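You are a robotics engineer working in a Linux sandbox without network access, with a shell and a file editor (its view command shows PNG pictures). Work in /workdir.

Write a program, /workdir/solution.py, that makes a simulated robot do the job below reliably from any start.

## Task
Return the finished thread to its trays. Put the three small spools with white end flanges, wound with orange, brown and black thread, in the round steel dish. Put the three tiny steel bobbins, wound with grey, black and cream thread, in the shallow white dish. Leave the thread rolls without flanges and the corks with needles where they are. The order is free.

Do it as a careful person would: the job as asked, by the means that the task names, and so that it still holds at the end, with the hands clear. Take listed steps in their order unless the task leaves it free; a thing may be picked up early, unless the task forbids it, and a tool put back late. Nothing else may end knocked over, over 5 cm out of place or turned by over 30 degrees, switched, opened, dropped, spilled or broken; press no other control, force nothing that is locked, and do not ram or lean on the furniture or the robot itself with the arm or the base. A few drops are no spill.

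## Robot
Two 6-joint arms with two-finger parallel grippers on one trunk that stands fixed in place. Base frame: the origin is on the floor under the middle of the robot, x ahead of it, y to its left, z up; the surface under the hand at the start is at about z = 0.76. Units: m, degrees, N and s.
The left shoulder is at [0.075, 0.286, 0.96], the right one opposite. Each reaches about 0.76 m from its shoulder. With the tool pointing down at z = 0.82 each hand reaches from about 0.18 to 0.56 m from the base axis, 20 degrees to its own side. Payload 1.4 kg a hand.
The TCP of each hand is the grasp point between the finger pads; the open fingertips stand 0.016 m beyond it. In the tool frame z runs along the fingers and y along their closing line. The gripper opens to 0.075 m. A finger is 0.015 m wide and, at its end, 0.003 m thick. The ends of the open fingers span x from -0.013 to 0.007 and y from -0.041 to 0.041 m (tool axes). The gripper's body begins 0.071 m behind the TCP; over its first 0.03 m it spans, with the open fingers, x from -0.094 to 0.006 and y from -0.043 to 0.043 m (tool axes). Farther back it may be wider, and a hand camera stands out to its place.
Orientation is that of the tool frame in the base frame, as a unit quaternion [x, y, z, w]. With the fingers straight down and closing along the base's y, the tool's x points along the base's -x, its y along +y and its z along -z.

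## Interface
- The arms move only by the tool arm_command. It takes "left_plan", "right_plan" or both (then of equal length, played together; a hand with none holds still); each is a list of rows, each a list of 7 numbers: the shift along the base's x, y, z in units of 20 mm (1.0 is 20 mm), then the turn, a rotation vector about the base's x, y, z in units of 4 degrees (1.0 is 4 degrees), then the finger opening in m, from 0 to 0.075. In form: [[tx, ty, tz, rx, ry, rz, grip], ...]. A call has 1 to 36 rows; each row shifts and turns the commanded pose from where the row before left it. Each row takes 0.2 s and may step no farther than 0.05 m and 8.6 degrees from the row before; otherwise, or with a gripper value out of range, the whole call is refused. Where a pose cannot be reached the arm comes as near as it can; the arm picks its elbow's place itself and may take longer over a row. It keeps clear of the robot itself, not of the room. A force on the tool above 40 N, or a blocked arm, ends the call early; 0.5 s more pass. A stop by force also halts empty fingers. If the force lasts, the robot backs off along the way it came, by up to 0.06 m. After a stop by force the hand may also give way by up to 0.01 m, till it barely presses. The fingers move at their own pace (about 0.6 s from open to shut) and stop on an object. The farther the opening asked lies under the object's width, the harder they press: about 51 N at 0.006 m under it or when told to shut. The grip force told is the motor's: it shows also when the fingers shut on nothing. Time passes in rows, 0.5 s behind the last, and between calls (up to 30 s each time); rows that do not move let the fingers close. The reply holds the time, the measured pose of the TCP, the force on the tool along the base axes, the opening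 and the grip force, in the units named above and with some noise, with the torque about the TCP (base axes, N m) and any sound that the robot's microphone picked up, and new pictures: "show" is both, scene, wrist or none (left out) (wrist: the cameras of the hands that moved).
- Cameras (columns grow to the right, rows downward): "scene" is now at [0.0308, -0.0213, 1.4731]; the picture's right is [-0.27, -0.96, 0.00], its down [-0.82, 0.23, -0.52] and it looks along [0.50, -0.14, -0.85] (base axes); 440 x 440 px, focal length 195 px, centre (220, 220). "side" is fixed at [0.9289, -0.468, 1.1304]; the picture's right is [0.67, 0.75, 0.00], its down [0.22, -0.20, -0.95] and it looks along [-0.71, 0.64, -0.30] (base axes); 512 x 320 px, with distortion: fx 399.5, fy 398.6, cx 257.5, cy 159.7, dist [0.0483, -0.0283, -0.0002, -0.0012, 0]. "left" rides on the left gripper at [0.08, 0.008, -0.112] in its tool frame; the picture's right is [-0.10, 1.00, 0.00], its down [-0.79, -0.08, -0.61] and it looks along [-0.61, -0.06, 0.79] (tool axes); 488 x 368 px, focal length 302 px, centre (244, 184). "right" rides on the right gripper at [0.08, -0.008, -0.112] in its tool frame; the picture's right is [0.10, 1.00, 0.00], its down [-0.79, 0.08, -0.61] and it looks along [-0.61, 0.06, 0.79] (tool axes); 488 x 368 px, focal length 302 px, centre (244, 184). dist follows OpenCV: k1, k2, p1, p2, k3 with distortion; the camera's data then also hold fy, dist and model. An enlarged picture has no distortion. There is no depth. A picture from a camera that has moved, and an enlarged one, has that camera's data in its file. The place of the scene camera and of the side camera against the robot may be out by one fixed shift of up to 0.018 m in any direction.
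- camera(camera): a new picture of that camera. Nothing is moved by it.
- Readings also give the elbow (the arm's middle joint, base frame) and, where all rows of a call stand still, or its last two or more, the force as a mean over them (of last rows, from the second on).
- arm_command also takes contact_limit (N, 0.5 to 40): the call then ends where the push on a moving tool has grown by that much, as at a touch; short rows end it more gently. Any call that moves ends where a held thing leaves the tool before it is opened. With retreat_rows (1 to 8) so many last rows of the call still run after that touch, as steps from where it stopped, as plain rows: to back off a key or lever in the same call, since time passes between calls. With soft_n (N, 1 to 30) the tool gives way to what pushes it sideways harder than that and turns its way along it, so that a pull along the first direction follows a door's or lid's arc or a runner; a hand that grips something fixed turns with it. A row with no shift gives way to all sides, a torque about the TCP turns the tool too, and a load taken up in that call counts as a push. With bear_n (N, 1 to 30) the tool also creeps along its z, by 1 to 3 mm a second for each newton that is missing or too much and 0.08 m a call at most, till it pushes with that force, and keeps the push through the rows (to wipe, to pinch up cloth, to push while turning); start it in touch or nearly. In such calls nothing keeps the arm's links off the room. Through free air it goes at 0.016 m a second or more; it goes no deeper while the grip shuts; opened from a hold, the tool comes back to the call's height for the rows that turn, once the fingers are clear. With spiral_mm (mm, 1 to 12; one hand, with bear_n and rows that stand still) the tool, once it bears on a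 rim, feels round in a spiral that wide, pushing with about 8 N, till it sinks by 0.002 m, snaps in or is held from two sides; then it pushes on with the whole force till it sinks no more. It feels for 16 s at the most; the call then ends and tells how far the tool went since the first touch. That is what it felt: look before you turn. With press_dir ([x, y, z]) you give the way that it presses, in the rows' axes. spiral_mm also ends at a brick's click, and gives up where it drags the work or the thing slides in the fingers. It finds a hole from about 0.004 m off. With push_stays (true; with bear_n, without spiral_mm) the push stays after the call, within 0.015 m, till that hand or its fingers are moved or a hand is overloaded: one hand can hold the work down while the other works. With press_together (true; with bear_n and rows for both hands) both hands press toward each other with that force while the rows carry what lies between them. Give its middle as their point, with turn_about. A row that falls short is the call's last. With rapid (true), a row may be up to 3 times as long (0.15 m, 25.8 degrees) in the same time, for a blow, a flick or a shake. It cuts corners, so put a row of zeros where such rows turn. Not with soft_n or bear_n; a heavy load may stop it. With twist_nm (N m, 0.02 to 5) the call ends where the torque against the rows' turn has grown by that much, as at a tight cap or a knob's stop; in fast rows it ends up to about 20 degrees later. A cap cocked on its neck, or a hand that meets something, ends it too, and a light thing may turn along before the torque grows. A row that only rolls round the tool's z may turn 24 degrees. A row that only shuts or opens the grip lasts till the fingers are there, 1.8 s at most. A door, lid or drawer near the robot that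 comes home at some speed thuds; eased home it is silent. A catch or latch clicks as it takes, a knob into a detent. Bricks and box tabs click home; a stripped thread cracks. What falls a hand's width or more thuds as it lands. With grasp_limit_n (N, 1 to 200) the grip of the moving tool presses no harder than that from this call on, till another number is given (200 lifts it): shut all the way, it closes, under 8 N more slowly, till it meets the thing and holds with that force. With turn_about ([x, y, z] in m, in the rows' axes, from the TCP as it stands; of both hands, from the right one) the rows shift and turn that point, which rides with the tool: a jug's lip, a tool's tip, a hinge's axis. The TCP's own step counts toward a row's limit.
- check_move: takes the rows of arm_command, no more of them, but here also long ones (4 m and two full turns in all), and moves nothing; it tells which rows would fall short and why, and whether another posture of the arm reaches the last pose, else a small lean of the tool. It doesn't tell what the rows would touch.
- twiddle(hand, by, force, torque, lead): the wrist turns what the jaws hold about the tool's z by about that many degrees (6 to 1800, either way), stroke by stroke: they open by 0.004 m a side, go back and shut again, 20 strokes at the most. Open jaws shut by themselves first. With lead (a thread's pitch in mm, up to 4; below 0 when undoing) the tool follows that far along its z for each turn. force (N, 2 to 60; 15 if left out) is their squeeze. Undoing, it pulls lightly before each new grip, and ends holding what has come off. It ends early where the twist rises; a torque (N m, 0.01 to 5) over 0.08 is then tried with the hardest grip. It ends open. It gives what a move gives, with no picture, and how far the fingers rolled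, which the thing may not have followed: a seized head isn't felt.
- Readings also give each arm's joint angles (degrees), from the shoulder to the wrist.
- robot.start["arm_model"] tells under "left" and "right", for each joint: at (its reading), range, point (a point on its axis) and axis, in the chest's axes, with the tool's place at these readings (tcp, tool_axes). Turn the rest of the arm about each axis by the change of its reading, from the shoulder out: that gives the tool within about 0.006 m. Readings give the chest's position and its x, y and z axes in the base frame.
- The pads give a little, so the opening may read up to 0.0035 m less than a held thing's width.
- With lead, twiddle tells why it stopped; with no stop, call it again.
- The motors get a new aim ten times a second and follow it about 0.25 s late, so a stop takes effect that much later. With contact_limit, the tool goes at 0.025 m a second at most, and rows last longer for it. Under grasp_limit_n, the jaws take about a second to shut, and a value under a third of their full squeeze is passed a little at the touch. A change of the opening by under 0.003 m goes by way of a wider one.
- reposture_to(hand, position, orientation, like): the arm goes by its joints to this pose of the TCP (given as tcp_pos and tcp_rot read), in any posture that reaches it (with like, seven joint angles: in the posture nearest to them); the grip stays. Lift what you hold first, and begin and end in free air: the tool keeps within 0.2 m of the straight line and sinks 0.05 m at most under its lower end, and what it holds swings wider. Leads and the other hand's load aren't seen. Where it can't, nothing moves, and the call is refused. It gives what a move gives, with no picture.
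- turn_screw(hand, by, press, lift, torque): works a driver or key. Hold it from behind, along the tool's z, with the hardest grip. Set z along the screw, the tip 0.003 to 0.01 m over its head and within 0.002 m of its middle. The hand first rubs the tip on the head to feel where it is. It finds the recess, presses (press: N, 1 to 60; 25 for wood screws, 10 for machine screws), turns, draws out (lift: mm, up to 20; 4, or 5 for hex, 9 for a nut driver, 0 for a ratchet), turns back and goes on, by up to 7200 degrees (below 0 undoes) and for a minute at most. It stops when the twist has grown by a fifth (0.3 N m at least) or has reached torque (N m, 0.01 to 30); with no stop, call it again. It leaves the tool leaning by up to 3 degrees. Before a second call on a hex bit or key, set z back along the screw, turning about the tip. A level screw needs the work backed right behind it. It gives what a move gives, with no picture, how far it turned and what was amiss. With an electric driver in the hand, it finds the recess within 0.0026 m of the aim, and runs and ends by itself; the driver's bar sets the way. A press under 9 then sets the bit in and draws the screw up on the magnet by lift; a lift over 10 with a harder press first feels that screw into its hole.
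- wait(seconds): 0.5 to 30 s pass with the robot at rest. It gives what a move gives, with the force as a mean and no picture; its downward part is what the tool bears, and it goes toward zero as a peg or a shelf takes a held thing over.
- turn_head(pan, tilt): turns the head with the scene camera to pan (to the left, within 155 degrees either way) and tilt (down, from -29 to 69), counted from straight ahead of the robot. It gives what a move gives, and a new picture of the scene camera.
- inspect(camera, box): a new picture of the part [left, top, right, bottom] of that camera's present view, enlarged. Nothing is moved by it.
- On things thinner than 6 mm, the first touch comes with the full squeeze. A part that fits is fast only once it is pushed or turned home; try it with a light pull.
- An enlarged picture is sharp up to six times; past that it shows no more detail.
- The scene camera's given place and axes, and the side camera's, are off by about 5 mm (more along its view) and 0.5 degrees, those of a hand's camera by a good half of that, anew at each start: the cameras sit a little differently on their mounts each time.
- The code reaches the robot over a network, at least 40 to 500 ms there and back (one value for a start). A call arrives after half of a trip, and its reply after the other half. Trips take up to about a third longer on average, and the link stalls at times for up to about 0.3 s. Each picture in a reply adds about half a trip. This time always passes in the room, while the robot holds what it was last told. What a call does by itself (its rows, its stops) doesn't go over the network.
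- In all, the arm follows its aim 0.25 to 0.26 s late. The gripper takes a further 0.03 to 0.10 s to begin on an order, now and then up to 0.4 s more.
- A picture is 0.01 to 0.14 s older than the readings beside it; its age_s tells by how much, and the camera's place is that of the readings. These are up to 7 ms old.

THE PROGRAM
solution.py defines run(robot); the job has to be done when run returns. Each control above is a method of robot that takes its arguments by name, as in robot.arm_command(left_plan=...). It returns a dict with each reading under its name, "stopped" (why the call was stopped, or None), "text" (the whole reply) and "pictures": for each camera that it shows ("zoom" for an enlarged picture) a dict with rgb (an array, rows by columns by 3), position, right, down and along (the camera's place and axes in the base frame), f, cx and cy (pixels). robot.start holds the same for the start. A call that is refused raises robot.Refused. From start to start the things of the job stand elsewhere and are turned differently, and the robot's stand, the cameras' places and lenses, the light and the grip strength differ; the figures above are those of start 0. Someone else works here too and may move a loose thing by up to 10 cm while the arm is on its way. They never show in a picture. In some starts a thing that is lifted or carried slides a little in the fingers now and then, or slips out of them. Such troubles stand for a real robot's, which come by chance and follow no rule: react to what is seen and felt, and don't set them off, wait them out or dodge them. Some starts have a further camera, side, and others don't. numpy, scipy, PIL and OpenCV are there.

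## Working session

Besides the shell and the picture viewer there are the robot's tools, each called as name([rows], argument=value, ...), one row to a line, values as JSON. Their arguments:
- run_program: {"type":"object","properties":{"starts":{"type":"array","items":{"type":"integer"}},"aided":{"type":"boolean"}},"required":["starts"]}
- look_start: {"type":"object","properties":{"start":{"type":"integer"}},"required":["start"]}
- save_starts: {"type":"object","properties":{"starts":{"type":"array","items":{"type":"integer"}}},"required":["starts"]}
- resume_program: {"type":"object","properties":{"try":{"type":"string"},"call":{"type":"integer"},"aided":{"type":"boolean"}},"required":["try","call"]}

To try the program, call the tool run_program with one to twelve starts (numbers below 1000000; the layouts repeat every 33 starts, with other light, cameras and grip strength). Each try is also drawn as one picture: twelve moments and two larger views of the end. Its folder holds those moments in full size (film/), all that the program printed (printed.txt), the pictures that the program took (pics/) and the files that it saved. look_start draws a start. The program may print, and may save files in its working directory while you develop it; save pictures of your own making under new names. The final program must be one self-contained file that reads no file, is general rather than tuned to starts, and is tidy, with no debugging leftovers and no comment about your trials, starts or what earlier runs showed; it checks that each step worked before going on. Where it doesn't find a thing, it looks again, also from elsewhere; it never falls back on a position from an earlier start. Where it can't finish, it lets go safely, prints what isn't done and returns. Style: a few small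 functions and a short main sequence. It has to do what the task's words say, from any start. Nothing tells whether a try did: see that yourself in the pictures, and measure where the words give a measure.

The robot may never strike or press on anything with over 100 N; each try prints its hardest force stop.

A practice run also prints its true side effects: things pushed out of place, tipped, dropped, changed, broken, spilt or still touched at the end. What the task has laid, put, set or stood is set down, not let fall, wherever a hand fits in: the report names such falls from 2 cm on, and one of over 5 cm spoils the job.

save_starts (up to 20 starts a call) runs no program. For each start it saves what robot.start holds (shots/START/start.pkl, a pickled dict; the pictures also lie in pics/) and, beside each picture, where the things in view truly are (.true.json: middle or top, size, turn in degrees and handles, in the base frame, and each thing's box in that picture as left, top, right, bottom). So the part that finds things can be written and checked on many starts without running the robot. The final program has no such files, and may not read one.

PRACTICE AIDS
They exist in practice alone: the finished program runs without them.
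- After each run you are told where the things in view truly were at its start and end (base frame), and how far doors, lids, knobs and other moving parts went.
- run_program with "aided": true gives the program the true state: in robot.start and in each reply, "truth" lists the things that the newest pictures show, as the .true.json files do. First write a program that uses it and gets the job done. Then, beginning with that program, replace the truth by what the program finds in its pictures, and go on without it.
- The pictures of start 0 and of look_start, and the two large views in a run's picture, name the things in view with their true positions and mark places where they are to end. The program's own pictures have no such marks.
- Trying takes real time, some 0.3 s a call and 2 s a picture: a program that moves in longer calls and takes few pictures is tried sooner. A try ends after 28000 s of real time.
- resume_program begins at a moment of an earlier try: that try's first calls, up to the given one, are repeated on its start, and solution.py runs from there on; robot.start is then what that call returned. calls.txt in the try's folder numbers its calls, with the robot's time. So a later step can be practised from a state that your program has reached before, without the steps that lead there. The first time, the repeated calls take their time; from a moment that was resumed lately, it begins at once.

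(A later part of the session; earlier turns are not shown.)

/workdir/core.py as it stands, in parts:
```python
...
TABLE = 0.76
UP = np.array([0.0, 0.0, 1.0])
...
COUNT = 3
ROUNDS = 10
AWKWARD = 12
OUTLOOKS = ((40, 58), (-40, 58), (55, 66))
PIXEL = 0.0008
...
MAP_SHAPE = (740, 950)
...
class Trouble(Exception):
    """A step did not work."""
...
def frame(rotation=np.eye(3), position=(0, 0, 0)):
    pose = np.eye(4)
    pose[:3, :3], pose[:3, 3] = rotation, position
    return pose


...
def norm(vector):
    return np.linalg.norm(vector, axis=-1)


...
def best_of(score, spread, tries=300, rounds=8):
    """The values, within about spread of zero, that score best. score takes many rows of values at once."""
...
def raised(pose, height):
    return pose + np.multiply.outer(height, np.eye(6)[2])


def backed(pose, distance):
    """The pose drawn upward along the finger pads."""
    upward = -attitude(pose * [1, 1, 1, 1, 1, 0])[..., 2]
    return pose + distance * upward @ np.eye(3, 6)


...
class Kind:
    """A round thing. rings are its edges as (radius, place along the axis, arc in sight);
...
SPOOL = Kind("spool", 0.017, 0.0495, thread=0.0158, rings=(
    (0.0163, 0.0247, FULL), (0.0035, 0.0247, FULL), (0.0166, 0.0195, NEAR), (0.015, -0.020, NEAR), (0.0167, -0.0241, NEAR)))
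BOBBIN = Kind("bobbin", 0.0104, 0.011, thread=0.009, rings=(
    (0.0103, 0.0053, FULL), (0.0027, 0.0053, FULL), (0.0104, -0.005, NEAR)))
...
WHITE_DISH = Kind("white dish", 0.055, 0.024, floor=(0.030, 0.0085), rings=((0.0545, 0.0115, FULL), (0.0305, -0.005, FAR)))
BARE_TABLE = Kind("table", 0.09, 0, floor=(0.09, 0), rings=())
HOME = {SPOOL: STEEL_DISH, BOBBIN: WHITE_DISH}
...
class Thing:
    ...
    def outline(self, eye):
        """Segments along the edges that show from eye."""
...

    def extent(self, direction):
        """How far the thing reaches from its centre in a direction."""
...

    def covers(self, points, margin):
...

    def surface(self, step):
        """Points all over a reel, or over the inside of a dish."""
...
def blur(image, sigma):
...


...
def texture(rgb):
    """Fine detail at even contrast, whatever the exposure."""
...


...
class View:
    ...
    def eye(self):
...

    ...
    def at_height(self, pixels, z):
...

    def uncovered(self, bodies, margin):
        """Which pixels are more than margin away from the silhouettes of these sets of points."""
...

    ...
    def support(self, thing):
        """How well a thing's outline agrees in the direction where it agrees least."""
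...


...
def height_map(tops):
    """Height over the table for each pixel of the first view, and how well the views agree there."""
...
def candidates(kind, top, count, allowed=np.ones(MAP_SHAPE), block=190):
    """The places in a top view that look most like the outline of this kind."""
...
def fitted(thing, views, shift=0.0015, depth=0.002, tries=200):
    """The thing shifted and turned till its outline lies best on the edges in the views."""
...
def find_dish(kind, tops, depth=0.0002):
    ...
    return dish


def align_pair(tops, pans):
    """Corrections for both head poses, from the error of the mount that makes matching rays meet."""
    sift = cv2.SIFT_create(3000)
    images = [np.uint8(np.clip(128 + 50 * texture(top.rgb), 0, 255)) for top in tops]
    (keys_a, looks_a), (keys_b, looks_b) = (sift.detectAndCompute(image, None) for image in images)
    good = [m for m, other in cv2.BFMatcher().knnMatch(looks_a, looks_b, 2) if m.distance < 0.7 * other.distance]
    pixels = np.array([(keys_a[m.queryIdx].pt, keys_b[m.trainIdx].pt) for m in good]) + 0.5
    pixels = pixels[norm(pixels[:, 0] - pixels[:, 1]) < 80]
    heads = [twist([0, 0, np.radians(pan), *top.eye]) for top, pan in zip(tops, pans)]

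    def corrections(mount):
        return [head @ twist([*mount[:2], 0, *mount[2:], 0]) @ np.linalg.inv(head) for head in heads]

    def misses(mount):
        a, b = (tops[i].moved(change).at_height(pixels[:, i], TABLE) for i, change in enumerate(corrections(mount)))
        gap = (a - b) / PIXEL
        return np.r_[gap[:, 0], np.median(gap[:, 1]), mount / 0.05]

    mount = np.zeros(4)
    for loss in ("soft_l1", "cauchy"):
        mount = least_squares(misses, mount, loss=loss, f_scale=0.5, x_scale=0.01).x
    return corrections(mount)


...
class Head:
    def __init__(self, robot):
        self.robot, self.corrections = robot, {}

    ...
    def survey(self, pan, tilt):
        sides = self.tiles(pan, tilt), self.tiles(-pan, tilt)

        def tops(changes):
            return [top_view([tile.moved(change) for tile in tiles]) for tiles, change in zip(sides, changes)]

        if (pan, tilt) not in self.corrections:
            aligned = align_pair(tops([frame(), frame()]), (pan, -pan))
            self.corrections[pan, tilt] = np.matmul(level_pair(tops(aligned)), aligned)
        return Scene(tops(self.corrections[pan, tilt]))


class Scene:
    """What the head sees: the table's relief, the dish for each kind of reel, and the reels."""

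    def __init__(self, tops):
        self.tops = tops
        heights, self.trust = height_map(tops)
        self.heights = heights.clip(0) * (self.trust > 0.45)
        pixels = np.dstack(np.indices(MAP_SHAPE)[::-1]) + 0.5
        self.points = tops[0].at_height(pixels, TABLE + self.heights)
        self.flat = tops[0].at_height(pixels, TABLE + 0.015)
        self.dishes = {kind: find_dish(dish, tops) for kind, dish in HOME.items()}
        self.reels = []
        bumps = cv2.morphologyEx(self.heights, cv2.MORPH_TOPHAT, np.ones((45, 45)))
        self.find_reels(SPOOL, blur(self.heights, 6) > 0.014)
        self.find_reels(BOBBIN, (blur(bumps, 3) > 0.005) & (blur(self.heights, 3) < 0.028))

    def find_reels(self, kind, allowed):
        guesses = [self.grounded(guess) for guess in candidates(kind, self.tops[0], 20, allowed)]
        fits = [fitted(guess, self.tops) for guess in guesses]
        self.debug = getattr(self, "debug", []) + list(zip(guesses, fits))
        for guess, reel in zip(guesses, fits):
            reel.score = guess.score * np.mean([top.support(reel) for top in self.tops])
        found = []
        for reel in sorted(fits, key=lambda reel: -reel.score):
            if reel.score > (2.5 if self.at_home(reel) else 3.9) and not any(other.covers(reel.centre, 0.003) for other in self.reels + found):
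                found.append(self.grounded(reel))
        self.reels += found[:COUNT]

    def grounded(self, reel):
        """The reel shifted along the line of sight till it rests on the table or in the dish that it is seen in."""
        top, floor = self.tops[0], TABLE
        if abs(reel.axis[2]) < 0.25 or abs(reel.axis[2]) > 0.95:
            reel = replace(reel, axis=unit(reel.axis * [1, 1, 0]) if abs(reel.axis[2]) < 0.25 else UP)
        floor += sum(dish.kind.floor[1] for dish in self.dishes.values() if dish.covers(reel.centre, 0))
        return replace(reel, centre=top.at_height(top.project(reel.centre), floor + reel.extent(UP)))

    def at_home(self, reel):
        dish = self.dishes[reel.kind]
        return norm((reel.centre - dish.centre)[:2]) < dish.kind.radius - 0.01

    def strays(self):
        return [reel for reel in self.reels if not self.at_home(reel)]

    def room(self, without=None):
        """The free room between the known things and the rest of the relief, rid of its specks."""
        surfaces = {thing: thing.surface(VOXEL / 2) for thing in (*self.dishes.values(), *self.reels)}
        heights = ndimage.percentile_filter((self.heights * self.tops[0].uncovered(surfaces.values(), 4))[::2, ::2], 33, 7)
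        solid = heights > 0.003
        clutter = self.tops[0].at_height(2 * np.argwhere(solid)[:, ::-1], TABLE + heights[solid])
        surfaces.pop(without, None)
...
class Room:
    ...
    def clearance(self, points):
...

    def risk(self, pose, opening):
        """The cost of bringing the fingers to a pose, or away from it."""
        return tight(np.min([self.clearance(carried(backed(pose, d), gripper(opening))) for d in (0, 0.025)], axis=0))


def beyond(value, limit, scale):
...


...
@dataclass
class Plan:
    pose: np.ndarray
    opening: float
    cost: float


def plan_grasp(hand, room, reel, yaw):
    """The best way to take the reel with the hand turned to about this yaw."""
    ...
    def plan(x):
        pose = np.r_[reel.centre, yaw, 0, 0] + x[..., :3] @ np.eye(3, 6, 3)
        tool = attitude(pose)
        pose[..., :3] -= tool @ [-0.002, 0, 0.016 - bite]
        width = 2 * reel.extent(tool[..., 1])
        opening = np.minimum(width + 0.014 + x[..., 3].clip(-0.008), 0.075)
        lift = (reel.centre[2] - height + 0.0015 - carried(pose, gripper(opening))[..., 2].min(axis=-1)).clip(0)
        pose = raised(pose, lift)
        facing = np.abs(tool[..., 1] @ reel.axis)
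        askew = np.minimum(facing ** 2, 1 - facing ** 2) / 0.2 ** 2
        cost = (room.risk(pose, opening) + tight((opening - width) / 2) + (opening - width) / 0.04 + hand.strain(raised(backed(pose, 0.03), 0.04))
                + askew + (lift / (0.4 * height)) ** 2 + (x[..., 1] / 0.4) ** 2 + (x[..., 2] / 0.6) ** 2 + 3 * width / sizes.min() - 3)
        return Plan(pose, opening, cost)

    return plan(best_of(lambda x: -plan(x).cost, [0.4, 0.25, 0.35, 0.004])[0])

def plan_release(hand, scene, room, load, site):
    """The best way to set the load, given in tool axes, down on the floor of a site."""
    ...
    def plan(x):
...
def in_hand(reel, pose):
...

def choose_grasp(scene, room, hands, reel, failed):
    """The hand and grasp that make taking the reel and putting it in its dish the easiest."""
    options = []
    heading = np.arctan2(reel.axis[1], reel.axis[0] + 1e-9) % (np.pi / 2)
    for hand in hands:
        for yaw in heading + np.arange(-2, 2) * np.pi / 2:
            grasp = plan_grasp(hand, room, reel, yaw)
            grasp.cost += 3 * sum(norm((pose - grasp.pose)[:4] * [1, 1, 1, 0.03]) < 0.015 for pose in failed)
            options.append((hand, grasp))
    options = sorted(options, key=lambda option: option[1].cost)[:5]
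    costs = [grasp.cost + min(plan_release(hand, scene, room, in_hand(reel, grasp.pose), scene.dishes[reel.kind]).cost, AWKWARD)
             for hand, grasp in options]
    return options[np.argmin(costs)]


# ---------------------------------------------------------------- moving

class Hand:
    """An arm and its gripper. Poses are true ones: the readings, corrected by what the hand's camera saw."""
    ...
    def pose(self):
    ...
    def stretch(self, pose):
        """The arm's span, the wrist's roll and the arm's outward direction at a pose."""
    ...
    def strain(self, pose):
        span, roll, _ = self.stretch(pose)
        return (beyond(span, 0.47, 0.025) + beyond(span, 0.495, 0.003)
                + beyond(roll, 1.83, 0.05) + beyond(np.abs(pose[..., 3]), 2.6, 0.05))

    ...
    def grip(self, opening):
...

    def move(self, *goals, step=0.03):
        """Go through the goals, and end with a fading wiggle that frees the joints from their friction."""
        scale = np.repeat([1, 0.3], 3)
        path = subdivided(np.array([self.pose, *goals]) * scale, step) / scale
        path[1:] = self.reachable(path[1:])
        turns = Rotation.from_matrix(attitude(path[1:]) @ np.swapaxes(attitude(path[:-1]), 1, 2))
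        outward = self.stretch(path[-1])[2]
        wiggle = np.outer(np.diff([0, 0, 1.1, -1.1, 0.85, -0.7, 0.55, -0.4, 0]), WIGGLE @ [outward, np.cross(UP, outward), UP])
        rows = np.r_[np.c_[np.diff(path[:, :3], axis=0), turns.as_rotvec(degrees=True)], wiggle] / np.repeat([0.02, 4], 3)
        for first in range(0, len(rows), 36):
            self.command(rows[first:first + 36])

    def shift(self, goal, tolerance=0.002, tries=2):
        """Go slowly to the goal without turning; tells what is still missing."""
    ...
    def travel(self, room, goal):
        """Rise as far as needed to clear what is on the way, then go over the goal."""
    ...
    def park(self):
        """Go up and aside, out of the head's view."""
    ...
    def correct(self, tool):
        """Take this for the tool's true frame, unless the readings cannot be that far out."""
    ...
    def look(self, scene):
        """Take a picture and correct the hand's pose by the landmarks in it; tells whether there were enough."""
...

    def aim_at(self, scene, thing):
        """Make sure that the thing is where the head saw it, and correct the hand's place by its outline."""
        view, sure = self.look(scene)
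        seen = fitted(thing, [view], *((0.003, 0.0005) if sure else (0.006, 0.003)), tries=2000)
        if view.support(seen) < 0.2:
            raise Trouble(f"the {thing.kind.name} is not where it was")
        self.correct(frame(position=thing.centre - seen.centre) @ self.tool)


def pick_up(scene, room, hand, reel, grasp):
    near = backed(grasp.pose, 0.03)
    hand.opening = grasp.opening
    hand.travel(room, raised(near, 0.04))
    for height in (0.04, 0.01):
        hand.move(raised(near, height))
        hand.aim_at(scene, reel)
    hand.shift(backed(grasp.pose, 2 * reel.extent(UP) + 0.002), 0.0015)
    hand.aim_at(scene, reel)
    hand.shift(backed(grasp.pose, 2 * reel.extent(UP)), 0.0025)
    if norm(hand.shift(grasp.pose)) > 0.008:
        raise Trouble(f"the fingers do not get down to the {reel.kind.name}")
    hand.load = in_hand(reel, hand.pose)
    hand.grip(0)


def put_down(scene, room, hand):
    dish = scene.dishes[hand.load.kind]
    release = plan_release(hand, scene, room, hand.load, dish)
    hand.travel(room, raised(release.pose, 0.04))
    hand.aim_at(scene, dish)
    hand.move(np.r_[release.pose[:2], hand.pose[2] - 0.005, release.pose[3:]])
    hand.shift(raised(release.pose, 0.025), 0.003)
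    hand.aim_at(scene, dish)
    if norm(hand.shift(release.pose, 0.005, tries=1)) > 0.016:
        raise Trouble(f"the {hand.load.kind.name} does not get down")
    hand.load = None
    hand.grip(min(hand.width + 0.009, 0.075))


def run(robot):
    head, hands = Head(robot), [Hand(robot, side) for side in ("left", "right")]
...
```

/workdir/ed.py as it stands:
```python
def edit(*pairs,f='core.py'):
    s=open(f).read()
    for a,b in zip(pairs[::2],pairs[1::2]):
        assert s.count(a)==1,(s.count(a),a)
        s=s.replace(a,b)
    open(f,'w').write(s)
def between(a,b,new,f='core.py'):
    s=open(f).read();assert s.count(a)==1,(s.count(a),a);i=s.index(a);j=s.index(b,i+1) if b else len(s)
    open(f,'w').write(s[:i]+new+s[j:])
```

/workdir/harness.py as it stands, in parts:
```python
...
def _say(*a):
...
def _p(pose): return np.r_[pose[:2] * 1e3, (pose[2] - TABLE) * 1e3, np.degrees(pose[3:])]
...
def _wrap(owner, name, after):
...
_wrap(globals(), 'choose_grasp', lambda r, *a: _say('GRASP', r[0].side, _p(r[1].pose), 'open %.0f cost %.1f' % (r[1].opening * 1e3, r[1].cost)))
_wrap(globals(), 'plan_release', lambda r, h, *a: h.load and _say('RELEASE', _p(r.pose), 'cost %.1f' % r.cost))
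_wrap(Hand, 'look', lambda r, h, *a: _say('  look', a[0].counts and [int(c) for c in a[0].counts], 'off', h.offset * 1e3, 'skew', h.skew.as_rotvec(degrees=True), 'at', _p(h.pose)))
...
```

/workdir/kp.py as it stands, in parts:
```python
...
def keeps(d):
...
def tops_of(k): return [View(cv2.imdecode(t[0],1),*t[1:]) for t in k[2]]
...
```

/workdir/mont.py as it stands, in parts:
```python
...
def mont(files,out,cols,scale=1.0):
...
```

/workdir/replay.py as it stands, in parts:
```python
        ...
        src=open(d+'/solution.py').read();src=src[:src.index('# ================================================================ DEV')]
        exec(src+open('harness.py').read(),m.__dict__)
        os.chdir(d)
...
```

```bash
cd /workdir && python - <<'E'
from ed import *
edit('''        span, roll, _ = self.stretch(pose)
        return (beyond(span, 0.47, 0.025) + beyond(span, 0.495, 0.003)
                + beyond(roll, 1.83, 0.05) + beyond(np.abs(pose[..., 3]), 2.6, 0.05))''',
'''        """The cost of a pose that takes the arm to its limits or its camera too low."""
        span, roll, _ = self.stretch(pose)
        return (beyond(span, 0.47, 0.025) + beyond(span, 0.495, 0.003) + beyond(roll, 1.83, 0.05)
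                + beyond(np.abs(pose[..., 3]), 2.6, 0.05) + beyond(-pose[..., 5], 0.5, 0.1))''')
E
export OMP_NUM_THREADS=1; (python t16.py 20 27 > v/o1.txt & python t16.py 8 23 > v/o2.txt; wait); cat v/o1.txt v/o2.txt
```

```text
start 20 8.9
 false [('s', 7.0, 0.94), ('s', 6.6, 1.17), ('s', 6.5, 2.2), ('s', 6.4, 1.26), ('s', 6.3, 1.4), ('s', 6.3, 1.28), ('s', 6.3, 0.85), ('s', 6.3, 0.78), ('b', 7.0, 1.41), ('b', 6.9, 1.19), ('b', 6.7, 0.76), ('b', 6.6, 1.05), ('b', 6.6, 2.85), ('b', 6.4, 1.2), ('b', 6.4, 2.43)]
  s [-0.  -0.6  0. ] l [ -6. -17.   2.] op 51 cost 1.5 cl 7.0 | [-13.  35.  13.] [30. 26. -1.] cost 0.4 cl 9.0 5.0 str 0.0 t 0.1 4.6
  s [-0.3  0.2  0. ] l [-6.  1. -1.] op 51 cost 0.4 cl 13.0 | [33.  4. 13.] [-56.  12.  -3.] cost 1.8 cl 9.0 4.6 str 0.0 t 0.1 4.5
  s [-0.4  0.4  0. ] l [ -4.  -3. -11.] op 51 cost 0.6 cl 23.8 | [ -8. -34.  14.] [-111.    6.   -6.] cost 0.6 cl 13.8 3.0 str 0.0 t 0.1 4.3
  b [-0.  -0.1  0. ] l [20. -0. -5.] op 37 cost 3.2 cl 9.0 | [ -4. -18.   5.] [-119.    7.   -8.] cost 0.2 cl 9.0 4.8 str 0.0 t 0.1 4.1
  b [-0.1  0.1  0. ] l [-74.  -0. -21.] op 27 cost 1.1 cl 9.0 | [18. -4. 10.] [ 30.  -7. -18.] cost 0.4 cl 9.0 3.4 str 0.0 t 0.1 3.9
  b [-0.3  0.   0. ] l [-85.   1. -29.] op 23 cost 3.7 cl 4.6 | [-8. 16.  9.] [-61.   3. -12.] cost 0.2 cl 9.0 8.4 str 0.0 t 0.1 3.9
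start 27 7.3
 false [('s', 7.1, 2.08), ('s', 6.8, 0.79), ('s', 6.5, 0.65), ('s', 6.5, 1.13), ('s', 6.4, 1.52), ('s', 6.4, 1.3), ('s', 6.4, 0.65), ('s', 6.4, 1.09), ('s', 6.3, 2.2), ('s', 6.3, 0.8), ('s', 6.2, 1.25), ('b', 7.7, 3.11), ('b', 6.9, 1.23), ('b', 6.9, 1.5), ('b', 6.9, 0.69), ('b', 6.9, 1.19), ('b', 6.8, 2.2), ('b', 6.8, 0.51), ('b', 6.8, 2.68), ('b', 6.7, 1.46), ('b', 6.4, 1.05), ('b', 6.4, 1.09), ('b', 6.4, 1.02), ('b', 6.3, 1.11)]
  s [-0.1 -0.4  0. ] l [ -6. -18.   4.] op 50 cost 1.7 cl 7.4 | [  3. -37.  13.] [ -2. -24.   2.] cost 0.3 cl 9.0 5.4 str 0.0 t 0.1 3.9
  s [-0.2  0.4  0. ] l [ -6.  -3. -16.] op 51 cost 0.7 cl 9.4 | [30.  9. 13.] [-102.    0.  -14.] cost 1.9 cl 9.0 3.4 str 0.0 t 0.1 3.9
  s [-0.1  0.7  0. ] l [ -4.  -5. -27.] op 51 cost 1.1 cl 21.0 | [-24.  24.  14.] [-101.   -4.  -23.] cost 0.7 cl 9.0 4.6 str 0.0 t 0.1 4.2
  b [-0.1 -0.1  0. ] l [-47.   0. -21.] op 38 cost 4.6 cl 9.8 | [-6. 17.  6.] [-45.  11. -24.] cost 0.5 cl 8.0 6.0 str 0.0 t 0.1 4.3
  b [ 0.1 -0.   0. ] r [-80.  -5.  18.] op 29 cost 3.2 cl 5.0 | [-16.  -9.  12.] [-63.  39.  -0.] cost 2.4 cl 6.4 5.0 str 0.1 t 0.1 4.1
  b [-0.3 -0.1  0. ] r [-87.   0.  12.] op 22 cost 1.5 cl 7.4 | [ 13. -14.  15.] [-24.  42. -25.] cost 4.6 cl 6.2 7.0 str 0.3 t 0.1 4.2
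start 8 8.8
 false [('s', 7.3, 1.95), ('s', 7.2, 1.34), ('s', 7.2, 2.02), ('s', 7.0, 1.81), ('s', 7.0, 0.58), ('s', 6.6, 0.82), ('s', 6.5, 1.12), ('s', 6.3, 0.6), ('s', 6.1, 0.92), ('b', 7.0, 2.91), ('b', 6.9, 2.53), ('b', 6.4, 0.99), ('b', 6.3, 3.14), ('b', 6.3, 0.66), ('b', 6.2, 1.23), ('b', 6.1, 1.44), ('b', 6.1, 0.82)]
  s [ 0.1 -0.5  0. ] r [ -7. -17.   1.] op 50 cost 1.6 cl 7.0 | [ 2. 36. 12.] [ 1. 20. -0.] cost 0.4 cl 9.0 6.2 str 0.0 t 0.2 4.5
  s [-0.2  0.3  0. ] r [-6. 11.  2.] op 51 cost 0.7 cl 8.4 | [ 30. -12.  12.] [110. -15.   1.] cost 2.1 cl 9.4 3.0 str 0.0 t 0.2 4.4
  s [0.3 0.8 0. ] r [-4.  0. -3.] op 51 cost 0.5 cl 13.8 | [-27. -21.  14.] [42.  6. -7.] cost 0.6 cl 14.2 3.0 str 0.0 t 0.2 4.2
  b [-0.2 -0.3  0. ] r [-55.   0.   0.] op 38 cost 3.1 cl 13.4 | [19.  1.  8.] [148. -19.   7.] cost 0.6 cl 10.8 10.6 str 0.0 t 0.2 4.1
  b [-0.1  0.1  0. ] r [-76.  -3. -21.] op 29 cost 1.9 cl 7.0 | [ -2. -19.  10.] [ 52. -12. -25.] cost 0.7 cl 7.8 4.6 str 0.0 t 0.1 4.0
  b [-0.2 -0.2  0. ] r [-87.   0.   4.] op 23 cost 1.8 cl 5.4 | [-14.  11.  10.] [149. -16.   0.] cost 0.5 cl 8.0 9.0 str 0.0 t 0.1 3.9
start 23 7.2
 false [('s', 7.5, 1.03), ('s', 7.4, 1.43), ('s', 7.2, 0.59), ('s', 7.2, 1.04), ('s', 6.8, 0.77), ('s', 6.8, 1.73), ('s', 6.6, 1.73), ('b', 8.3, 1.7), ('b', 7.7, 1.42), ('b', 7.5, 0.48), ('b', 7.2, 3.16), ('b', 7.1, 2.52), ('b', 6.8, 1.26), ('b', 6.7, 0.94), ('b', 6.7, 0.77), ('b', 6.6, 1.67), ('b', 6.6, 1.33)]
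  s [ 0.  -0.5  0. ] l [ -7. -18.   2.] op 49 cost 1.6 cl 7.8 | [36. -5. 13.] [-87.  18.   0.] cost 0.3 cl 9.0 6.2 str 0.0 t 0.1 4.0
  s [-0.2  0.4  0. ] l [-6. -4. -5.] op 51 cost 0.5 cl 9.0 | [-10. -30.  13.] [  9. -10.  -3.] cost 1.8 cl 9.0 4.6 str 0.0 t 0.1 4.0
  s [-0.   0.8  0. ] l [ -4.  -1. -20.] op 51 cost 0.8 cl 9.0 | [-19.  28.  14.] [  5.   4. -14.] cost 0.6 cl 7.4 6.2 str 0.0 t 0.1 4.2
  b [-0.  -0.3  0. ] l [60. -0. 11.] op 38 cost 3.3 cl 8.4 | [ 9. 16.  6.] [87. -8.  6.] cost 0.2 cl 9.0 6.0 str 0.0 t 0.1 4.2
  b [0. 0. 0.] l [-75.  -0. -30.] op 26 cost 1.9 cl 7.4 | [ 15. -11.  10.] [-83.  11. -17.] cost 0.5 cl 9.0 4.6 str 0.0 t 0.1 4.0
  b [-0.3 -0.   0. ] r [93. -0. -6.] op 21 cost 1.4 cl 7.4 | [-17.  -6.  12.] [-62.  31.  -0.] cost 1.4 cl 7.0 10.2 str 0.0 t 0.1 4.0
```

```bash
cd /workdir && cat > t27.py <<'E'
from kp import *
ims=[]
for run,i in (('010_start0',-1),('010_start8',-1),('010_start20',-1),('010_start27',4)):
    ks=[k for k in keeps('runs/'+run) if k[0]=='scene']
    a,b=tops_of(ks[0])[0],tops_of(ks[i])[0]
    d=blur((texture(a.rgb)-texture(b.rgb))**2,4)
    im=b.rgb[...,::-1].copy()
    for t,c in ((.3,(255,0,0)),(.6,(0,0,255))):
        cv2.drawContours(im,cv2.findContours(np.uint8(d>t),cv2.RETR_LIST,cv2.CHAIN_APPROX_SIMPLE)[0],-1,c,1)
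    ims.append(im)
mont(ims,'v/a.png',2)
E
python t27.py; for r in 0 8 20; do grep SCENE runs/010_start$r/dev.txt | tail -1; done
```

```text
[303 578s] SCENE (40, 58) st[452.4  82.7  21. ]U 0.38 | wh[585.3  62.   12. ]U 0.70 | sp[452.6 118.3  31. ]133/0 12.10 | sp[418.   78.3  31. ]21/0 6.24 | sp[484.3  68.3  31. ]59/0 5.36 | bo[581.8  58.   10.5]U 4.37 | bo[564.4  71.7  10.5]U 3.74 | bo[589.8  79.4  15.4]98/0 3.36
[283 569s] SCENE (40, 58) st[364.7  81.6  21. ]U 0.44 | wh[497.7  58.8  12. ]U 0.73 | sp[333.   93.5  31. ]49/0 7.50 | sp[382.9 117.5  31. ]146/0 5.17 | sp[369.9  47.9  31. ]110/0 4.88 | bo[503.4  80.8  15.4]34/0 3.86 | bo[521.4  61.2  10.5]U 2.93
[324 700s] SCENE (40, 58) st[412.1 176.4  21. ]U 0.36 | wh[544.7 157.6  12. ]U 0.69 | sp[411.8 141.3  31. ]167/0 6.63 | sp[369.6 172.6  31. ]85/0 3.52 | sp[412.4 208.2  31. ]72/0 3.43 | bo[566.5 173.4  10.5]U 4.95 | bo[545.2 175.6  15.4]79/0 3.67 | bo[559.  146.   15.4]135/0 3.44
```

View /workdir/v/a.png

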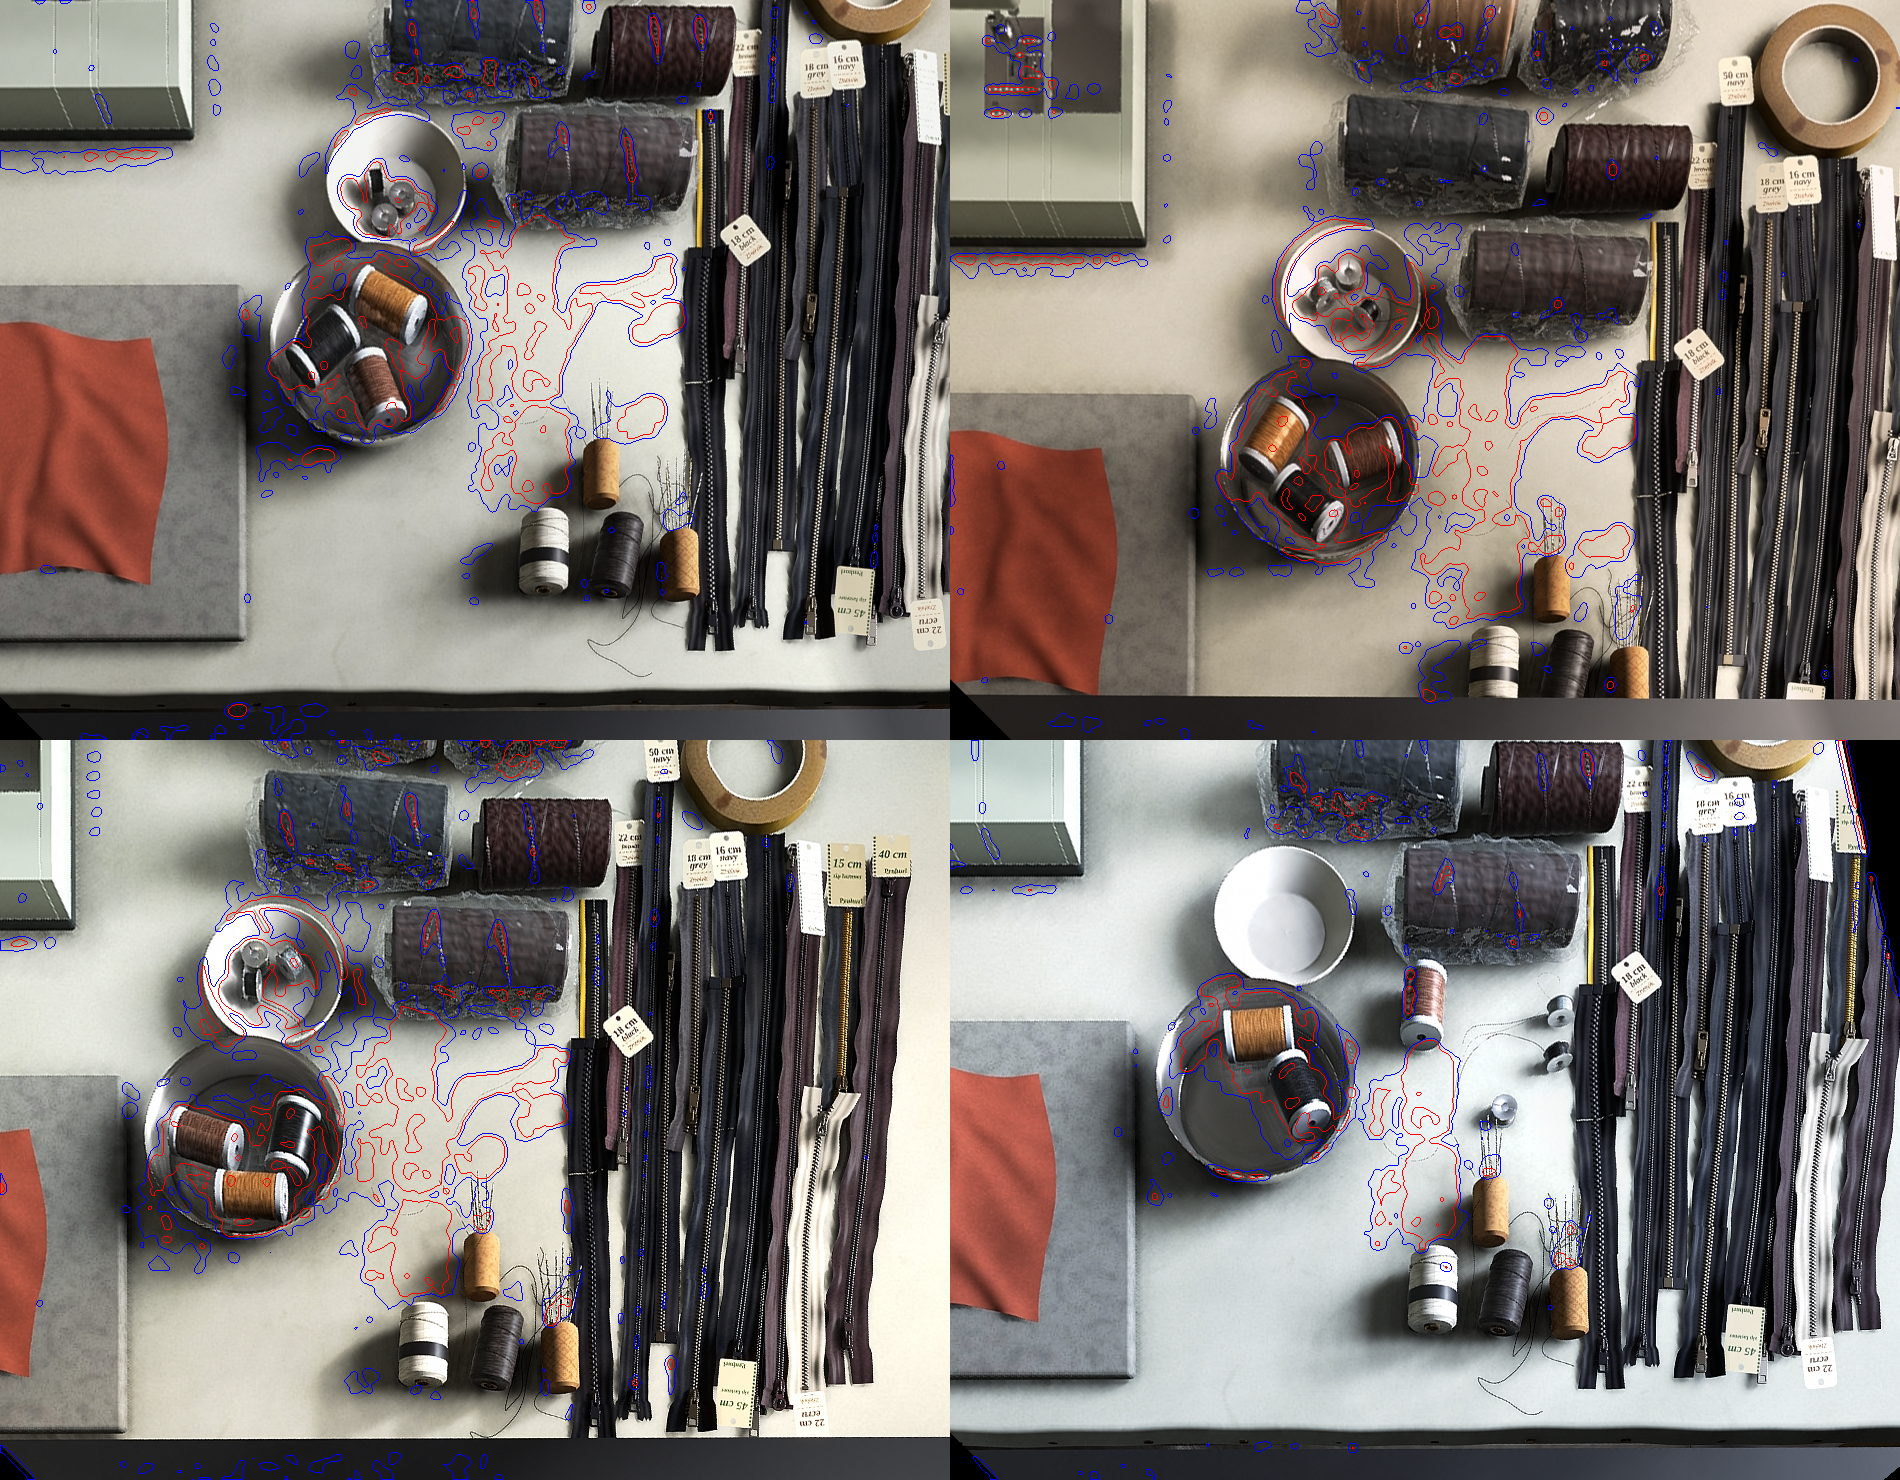

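```bash
cd /workdir && cp core.py core_v10.py && python - <<'E'
from ed import *
edit('ROUNDS = 10\nAWKWARD = 12\n','ROUNDS = 24\nTRIES = 4\nDETOUR = 10\n',
'BARE_TABLE = Kind("table", 0.09, 0, floor=(0.09, 0), rings=())','BARE_TABLE = Kind("table", 0.04, 0, floor=(0.04, 0), rings=())',
'''    pixels = np.array([(keys_a[m.queryIdx].pt''','''    if len(good) < 20:
        raise Trouble("the head's two views do not match")
    pixels = np.array([(keys_a[m.queryIdx].pt''',
'''        self.robot, self.corrections = robot, {}''','''        self.robot, self.corrections, self.earliest = robot, {}, {}''',
'''        return Scene(tops(self.corrections[pan, tilt]))''','''        views = tops(self.corrections[pan, tilt])
        return Scene(views, self.earliest.setdefault((pan, tilt), views[0]))''')
between('class Scene:','    def grounded(','''class Scene:
    """What the head sees: the table's relief, the dish for each kind of reel, and the reels."""

    def __init__(self, tops, earliest):
        self.tops = tops
        heights, self.trust = height_map(tops)
        self.heights = heights.clip(0) * (self.trust > 0.45)
        pixels = np.dstack(np.indices(MAP_SHAPE)[::-1]) + 0.5
        self.points = tops[0].at_height(pixels, TABLE + self.heights)
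        self.flat = tops[0].at_height(pixels, TABLE + 0.015)
        self.changed = blur((texture(tops[0].rgb) - texture(earliest.rgb)) ** 2, 6) > 0.7
        self.dishes = {kind: find_dish(dish, tops) for kind, dish in HOME.items()}
        self.reels = []
        bumps = cv2.morphologyEx(self.heights, cv2.MORPH_TOPHAT, np.ones((45, 45)))
        self.find_reels(SPOOL, blur(self.heights, 6) > 0.014)
        self.find_reels(BOBBIN, (blur(bumps, 3) > 0.005) & (blur(self.heights, 3) < 0.028))

    def find_reels(self, kind, right_height):
        """Add the best matches of this kind. Less proof is asked in its dish and where the picture has changed."""
        top = self.tops[0]
        in_dish = top.uncovered([self.dishes[kind].surface(0.01)], 0) == 0
        odds = np.where(self.changed | in_dish, 1.5, right_height) * top.uncovered([reel.surface(0.005) for reel in self.reels], 4)
        guesses = [self.grounded(guess) for guess in candidates(kind, top, 24, odds)]
        fits = [fitted(guess, self.tops) for guess in guesses]
        self.debug = getattr(self, "debug", []) + list(zip(guesses, fits))
        for guess, reel in zip(guesses, fits):
            reel.score = guess.score * np.mean([view.support(reel) for view in self.tops])
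        found = []
        for reel in sorted(fits, key=lambda reel: -reel.score):
            if reel.score > 3.9 and not any(other.covers(reel.centre, 0.003) for other in found):
                found.append(self.grounded(reel))
        self.reels += found[:COUNT]

''')
edit('''    def strays(self):
        return [reel for reel in self.reels if not self.at_home(reel)]
''','''    def strays(self):
        return [reel for reel in self.reels if not self.at_home(reel)]

    def shortfall(self):
        """What is not done yet, in words."""
        counts = {kind: sum(reel.kind == kind and self.at_home(reel) for reel in self.reels) for kind in HOME}
        return ", ".join(f"{count} of {COUNT} {kind.name}s seen in the {HOME[kind].name}"
                         for kind, count in counts.items() if count < COUNT)
''',
'''    def risk(self, pose, opening):''','''    def bare_spot(self):
        """The freest part of the table that both hands reach."""
        spots = np.mgrid[0.28:0.48:21j, -0.08:0.08:17j, TABLE:TABLE:1j].reshape(3, -1).T
        return Thing(BARE_TABLE, spots[self.clearance(spots[:, None]).argmax()], UP)

    def risk(self, pose, opening):''',
'''class Plan:
    pose''','''class Plan:
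    thing: Thing
    pose''',
'''        return Plan(pose, opening, cost)

    return plan(best_of(lambda x: -plan(x).cost, [0.4''','''        return Plan(reel, pose, opening, cost)

    return plan(best_of(lambda x: -plan(x).cost, [0.4''',
'''        return Plan(pose, opening, cost)

    return plan(best_of(lambda x: -plan(x).cost, [radius''','''        return Plan(site, pose, opening, cost + DETOUR * (site.kind == BARE_TABLE))

    return plan(best_of(lambda x: -plan(x).cost, [radius''')
between('def choose_grasp(','# ---------------------------------------------------------------- moving','''def choose_release(hand, scene, room, load, origin=None):
    """Into the load's dish or, where this hand hardly gets there, onto a bare spot for the other hand."""
    direct, spot = plan_release(hand, scene, room, load, scene.dishes[load.kind]), room.bare_spot()
    if direct.cost < DETOUR or origin is not None and spot.covers(origin, 0.03):
        return direct
    return min(direct, plan_release(hand, scene, room, load, spot), key=lambda plan: plan.cost)


def choose_grasp(hands, scene, room, reel, tried):
    """The hand and grasp that make taking the reel and putting it down the easiest; a new grasp before a tried one."""
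    options = []
    heading = np.arctan2(reel.axis[1], reel.axis[0] + 1e-9) % (np.pi / 2)
    for hand in hands:
        for yaw in heading + np.arange(-2, 2) * np.pi / 2:
            grasp = plan_grasp(hand, room, reel, yaw)
            grasp.cost += 3 * sum(norm((old.pose - grasp.pose)[:4] * [1, 1, 1, 0.03]) < 0.015 for old in tried)
            options.append((hand, grasp))
    options = sorted(options, key=lambda option: option[1].cost)[:5]
    costs = [grasp.cost + choose_release(hand, scene, room, in_hand(reel, grasp.pose), reel.centre).cost for hand, grasp in options]
    return options[np.argmin(costs)]


def choose_reel(scene, tried):
    """The next reel to fetch, if any: the least tried one, spools first and from near to far."""
    def tries(reel):
        return sum(reel.covers(old.thing.centre, 0) for old in tried)

    reels = [reel for reel in scene.strays() if tries(reel) < TRIES]
    return min(reels, key=lambda reel: (tries(reel), reel.kind != SPOOL, reel.centre[0]), default=None)


''')
between('    def aim_at(',None,'''    def aim_at(self, scene, thing):
        """Make sure that the thing is where the head saw it, and correct the hand's place by its outline."""
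        view, sure = self.look(scene)
        if thing.kind.rings:
            seen = fitted(thing, [view], *((0.003, 0.0005) if sure else (0.006, 0.004)), tries=2000)
            if seen.score < (0.36 if thing.kind.thread else 0.24):
                raise Trouble(f"the {thing.kind.name} is not where it was")
            self.correct(frame(position=thing.centre - seen.centre) @ self.tool)


# ---------------------------------------------------------------- the job

def pick_up(hand, scene, room, grasp):
    reel, near = grasp.thing, backed(grasp.pose, 0.03)
    hand.opening = grasp.opening
    hand.travel(room, raised(near, 0.04))
    for height in (0.04, 0.01):
        hand.move(raised(near, height))
        hand.aim_at(scene, reel)
    hand.shift(backed(grasp.pose, 2 * reel.extent(UP) + 0.002), 0.0015)
    hand.aim_at(scene, reel)
    hand.shift(backed(grasp.pose, 2 * reel.extent(UP)), 0.0025)
    if norm(hand.shift(grasp.pose)) > 0.008:
        raise Trouble(f"the fingers do not get down to the {reel.kind.name}")
    load = in_hand(reel, hand.pose)
    hand.grip(0)
    if min(abs(hand.width - size) for size in (2 * reel.kind.radius, reel.kind.length)) > 0.005:
        hand.grip(grasp.opening)
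        raise Trouble(f"the fingers did not close on the {reel.kind.name}")
    hand.load = load


def put_down(hand, scene, room, release):
    hand.travel(room, raised(release.pose, 0.045))
    for height in (0.045, 0.03):
        hand.move(raised(release.pose, height), step=0.015)
        hand.aim_at(scene, release.thing)
    hand.shift(raised(release.pose, 0.025), tries=1)
    if norm(hand.shift(release.pose, 0.005, tries=1)) > 0.016:
        raise Trouble(f"the {hand.load.kind.name} does not get down")
    hand.load = None
    hand.grip(min(hand.width + 0.009, 0.075))


def carry_one(hands, scene, tried):
    """Put down the reel that a hand still holds, or else fetch the next one. Tells whether there was one."""
    hand, origin = max(hands, key=lambda hand: bool(hand.load)), None
    reel = None if hand.load else choose_reel(scene, tried)
    room = scene.room(reel)
    if reel:
        (hand, grasp), origin = choose_grasp(hands, scene, room, reel, tried), reel.centre
        tried.append(grasp)
        pick_up(hand, scene, room, grasp)
    if not hand.load:
        return False
    put_down(hand, scene, room, choose_release(hand, scene, room, hand.load, origin))
    return True


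def stand_clear(hand, scene):
    """Leave what the hand still holds on the bare table, and take the hand away."""
    with suppress(Trouble, hand.robot.Refused):
        if hand.load:
            room = scene.room()
            put_down(hand, scene, room, plan_release(hand, scene, room, hand.load, room.bare_spot()))
    with suppress(Trouble, hand.robot.Refused):
        hand.park()


def run(robot):
    head, hands = Head(robot), [Hand(robot, side) for side in ("left", "right")]
    scene, tried, outlook, idle = None, [], 0, 0
    for _ in range(ROUNDS):
        try:
            for hand in hands:
                hand.park()
            outlook, idle = OUTLOOKS[idle], idle + 1
            scene = head.survey(*outlook)
            if scene.shortfall() and carry_one(hands, scene, tried):
                idle = 0
        except (Trouble, robot.Refused) as trouble:
            print(f"Looking again: {trouble}.")
        if idle == len(OUTLOOKS) or scene and not scene.shortfall():
            break
    for hand in hands:
        stand_clear(hand, scene)
''')
E
```

```text
(no output)
```

```bash
cd /workdir && python - <<'E'
from ed import *
edit('ROUNDS = 24\nTRIES = 4','ROUNDS = 22\nTRIES = 5',
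'''    load = in_hand(reel, hand.pose)
    hand.grip(0)
    if min(abs(hand.width - size) for size in (2 * reel.kind.radius, reel.kind.length)) > 0.005:
        hand.grip(grasp.opening)
        raise Trouble(f"the fingers did not close on the {reel.kind.name}")
    hand.load = load
''','''    hand.load = in_hand(reel, hand.pose)
    hand.grip(0)
    if min(abs(hand.width - size) for size in (2 * reel.kind.radius, reel.kind.length)) > 0.005:
        hand.let_go()
        raise Trouble(f"the fingers did not close on the {reel.kind.name}")
''',
'''    hand.load = None
    hand.grip(min(hand.width + 0.009, 0.075))
''','''    hand.let_go()
''',
'''    def move(self, *goals''','''    def let_go(self):
        self.grip(min(self.width + 0.009, 0.075))
        self.load = None

    def move(self, *goals''',
'''def carry_one(''','''def look_around(head, hands, tried):
    """Survey the table; from further outlooks while a reel is missing and none is seen to fetch."""
    for hand in hands:
        hand.park()
    scene = None
    for outlook in OUTLOOKS:
        with suppress(Trouble):
            scene = head.survey(*outlook)
            if any(hand.load for hand in hands) or choose_reel(scene, tried) or not scene.shortfall():
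                break
    if not scene:
        raise Trouble("the dishes are not in sight")
    return scene


def carry_one(''')
between('def run(robot):',None,'''def run(robot):
    head, hands = Head(robot), [Hand(robot, side) for side in ("left", "right")]
    scene, tried = None, []
    for _ in range(ROUNDS):
        try:
            scene = look_around(head, hands, tried)
            if not carry_one(hands, scene, tried):
                break
        except (Trouble, robot.Refused) as trouble:
            print(f"Looking again: {trouble}")
    for hand in hands:
        stand_clear(hand, scene)
    shortfall = scene.shortfall() if scene else "the dishes were not found"
    print(f"Not done: {shortfall}" if shortfall else "Done: all spools and bobbins are in their dishes")
''')
edit("""_wrap(globals(), 'plan_release', lambda r, h, *a: h.load and _say('RELEASE', _p(r.pose)""","""_wrap(globals(), 'plan_release', lambda r, h, *a: h.load and _say('RELEASE', r.thing.kind.name, _p(r.pose)""",f='harness.py')
E
cat > t28.py <<'E'
"""Detection on every logged scene."""
from kp import *
cv2.setNumThreads(1)
def show(sc):
    o=[]
    for kind in (SPOOL,BOBBIN):
        rest=sorted([f for g,f in sc.debug if f.kind==kind and not any(r.covers(f.centre,.003) for r in sc.reels)],key=lambda f:-f.score)[:2]
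        o.append(' '.join('%.1f%s'%(r.score,'h' if sc.at_home(r) else '') for r in sc.reels if r.kind==kind)+' ('+' '.join('%.1f@%d,%d'%(f.score,*f.centre[:2]*1e3) for f in rest)+')')
    return '%.2f %.2f '%tuple(d.score for d in sc.dishes.values())+' | '.join(o)
if __name__=='__main__':
  for run in sys.argv[1:]:
    first={}
    for k in keeps('runs/'+run):
        if k[0]=='scene':
            tops=tops_of(k);sc=Scene(tops,first.setdefault(tuple(tops[0].eye.round(3)),tops[0]));print(run,k[1],show(sc),flush=True)
E
export OMP_NUM_THREADS=1; (python t28.py 010_start0 010_start8 > v/o1.txt & python t28.py 010_start20 010_start27 > v/o2.txt; wait); cat v/o1.txt v/o2.txt
```

```text
010_start0 22 0.70 0.80 9.3 8.1 5.3 (1.9@305,-111 1.6@319,-72) | 7.6 6.5 5.8 (2.3@184,309 1.9@184,317)
010_start0 62 0.61 0.79 8.5 7.9h 6.2 (2.2@305,-111 1.5@542,114) | 7.8 7.7 6.2 (1.9@184,317 1.3@446,45)
010_start0 104 0.64 0.79 23.2h 8.4h 7.9 (1.9@305,-111 1.4@423,149) | 8.9 7.1 6.4 (1.8@184,317 1.7@575,18)
010_start0 136 0.65 0.78 21.5h 8.3h (2.0@305,-111 1.7@318,-72) | 7.8 7.8 5.5 (1.9@440,148 1.7@184,317)
010_start0 158 0.67 0.78 21.2h 8.5h (2.2@305,-111 1.5@423,149) | 7.9 6.6 6.3 (2.4@442,149 2.1@497,-148)
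010_start0 186 0.68 0.78 18.2h 9.6h 8.8h (1.4@622,-61 1.2@503,107) | 7.8 6.4 4.9 (1.9@445,44 1.6@576,17)
010_start0 225 0.66 0.77 17.8h 8.9h 8.4h (1.3@622,-61 1.1@616,-60) | 7.5h 7.3 6.6 (1.9@445,44 1.6@573,73)
010_start0 263 0.69 0.71 18.0h 9.8h 8.6h (2.0@705,-173 1.4@542,114) | 9.6h 6.3 5.0h (2.0@586,82 1.9@446,43)
010_start0 303 0.67 0.70 18.4h 9.5h 8.7h (1.5@504,106 1.2@572,89) | 7.1h 5.8h 5.3h (2.6@438,147 2.1@445,43)
010_start8 22 0.69 0.82 14.2 7.4 6.5 (2.0@215,-111 1.9@227,-60) | 5.6 4.5 4.5 (2.6@208,-43 2.1@272,-71)
010_start8 61 0.64 0.83 13.7 8.9h 8.0 (1.3@218,-59 1.2@531,-64) | 6.2 5.3 4.1 (1.8@207,-57 1.7@589,-82)
010_start8 99 0.65 0.82 10.9h 8.2h 7.6 (1.5@390,-43 1.3@303,61) | 5.8 4.8 4.0 (2.6@221,-40 2.0@588,-82)
010_start8 137 0.69 0.80 11.2h 7.9h 7.9h (0.9@356,89 0.5@343,141) | 5.9 (3.9@313,-153 3.7@396,-152)
010_start8 176 0.68 0.77 10.7h 7.7h 7.0h (1.4@260,-58 0.5@303,61) | 6.6h 5.7 (3.6@397,-153 2.2@497,1)
010_start8 201 0.68 0.78 11.2h 7.5h 7.3h (1.4@260,-58 1.0@343,141) | 6.0 5.6h (3.8@397,-153 2.6@208,-57)
010_start8 242 0.70 0.72 11.4h 7.1h 6.6h (1.8@217,-59 1.2@498,30) | 8.1h 6.5h 4.5 (1.9@208,-58 1.3@490,75)
010_start8 283 0.66 0.73 11.1h 7.7h 7.3h (0.9@342,141 0.8@416,90) | 5.6h 4.4h (3.2@482,15 2.4@208,-43)
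010_start20 22 0.61 0.82 13.0 6.9 6.6 (2.5@265,-18 1.5@664,-20) | 10.5 8.1 6.4 (2.4@240,-23 2.0@271,54)
010_start20 60 0.61 0.82 12.5 6.7 6.7h (2.2@265,-18 1.0@664,-20) | 11.2 7.5 5.8 (2.1@239,-23 2.0@257,51)
010_start20 92 0.66 0.82 6.3h 5.7 (1.6@438,52 1.6@664,-20) | 10.8 7.0 5.9 (2.7@635,25 1.8@258,35)
010_start20 117 0.62 0.81 6.4h 6.2 (2.2@265,-18 1.8@438,52) | 11.1 7.2 6.6 (2.2@257,51 2.1@635,25)
010_start20 144 0.56 0.81 11.2h 6.8 6.4h (1.7@438,52 1.2@635,44) | 10.6 8.8 6.4 (2.8@240,-23 1.9@448,106)
010_start20 181 0.65 0.81 10.1h 6.4h 5.4h (0.9@311,41 0.8@454,134) | 9.9 8.1 7.9 (2.4@635,25 2.2@271,54)
010_start20 220 0.61 0.73 9.7h 6.3h 5.3h (1.6@378,218 0.9@453,134) | 11.2h 7.9 5.9 (3.5@550,183 2.6@272,54)
010_start20 261 0.69 0.73 10.0h 6.5h 5.7h (1.2@637,44 0.8@453,134) | 7.2h 6.8 4.0h (2.1@240,-23 2.0@535,186)
010_start20 297 0.66 0.71 10.1h 6.2h 5.6h (1.3@635,44 1.0@391,210) | 8.4h (2.5@273,54 1.8@536,186)
010_start20 324 0.69 0.69 9.9h 5.2h 5.2h (1.2@430,252 1.0@548,158) | 7.5h 5.4h 5.3h (1.6@271,54 1.5@274,16)
010_start27 22 0.74 0.76 10.0 8.4 5.7 (2.0@291,-61 2.0@307,-64) | 8.6 8.3 7.8 (2.7@692,-48 2.3@500,-101)
010_start27 57 0.79 0.79 10.4 5.1 (2.1@291,-61 1.7@307,-64) | 9.2 8.9 7.8 (2.6@691,-48 2.5@500,-101)
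010_start27 79 0.74 0.78 10.8 5.2 (1.7@307,-64 1.3@310,-22) | 9.3 9.2 7.8 (2.7@691,-47 2.4@500,-101)
010_start27 106 0.66 0.76 10.4 7.6h 5.6 (1.3@297,-3 1.2@680,-1) | 9.3 8.5 8.4 (2.6@500,-101 2.6@692,-48)
010_start27 144 0.59 0.77 11.6h 7.5 6.2h (2.0@407,81 1.9@481,5) | 9.1 8.7 7.4 (2.6@692,-48 2.3@500,-101)
010_start27 182 0.72 0.79 12.5h 6.3h (1.8@307,-64 1.0@604,0) | 9.9 8.5 7.5 (2.7@500,-101 2.7@692,-48)
010_start27 208 0.69 0.78 12.4h 11.1h 5.5h (2.3@482,173 2.0@475,172) | 9.2 8.8 8.3 (3.2@691,-47 2.7@500,-101)
010_start27 242 0.75 0.79 14.1h 11.3h 5.6h (2.8@481,173 2.1@388,142) | 9.0 8.7 (3.1@691,-47 2.4@500,-101)
010_start27 263 0.69 0.78 13.4h 12.5h 5.6h (1.9@482,173 1.8@388,142) | 9.2 8.8 (3.1@692,-47 1.7@318,-28)
010_start27 285 0.69 0.78 13.3h 11.8h 5.7h (3.1@481,173 2.0@389,142) | 9.8 8.3 (3.0@692,-48 3.0@455,144)
```

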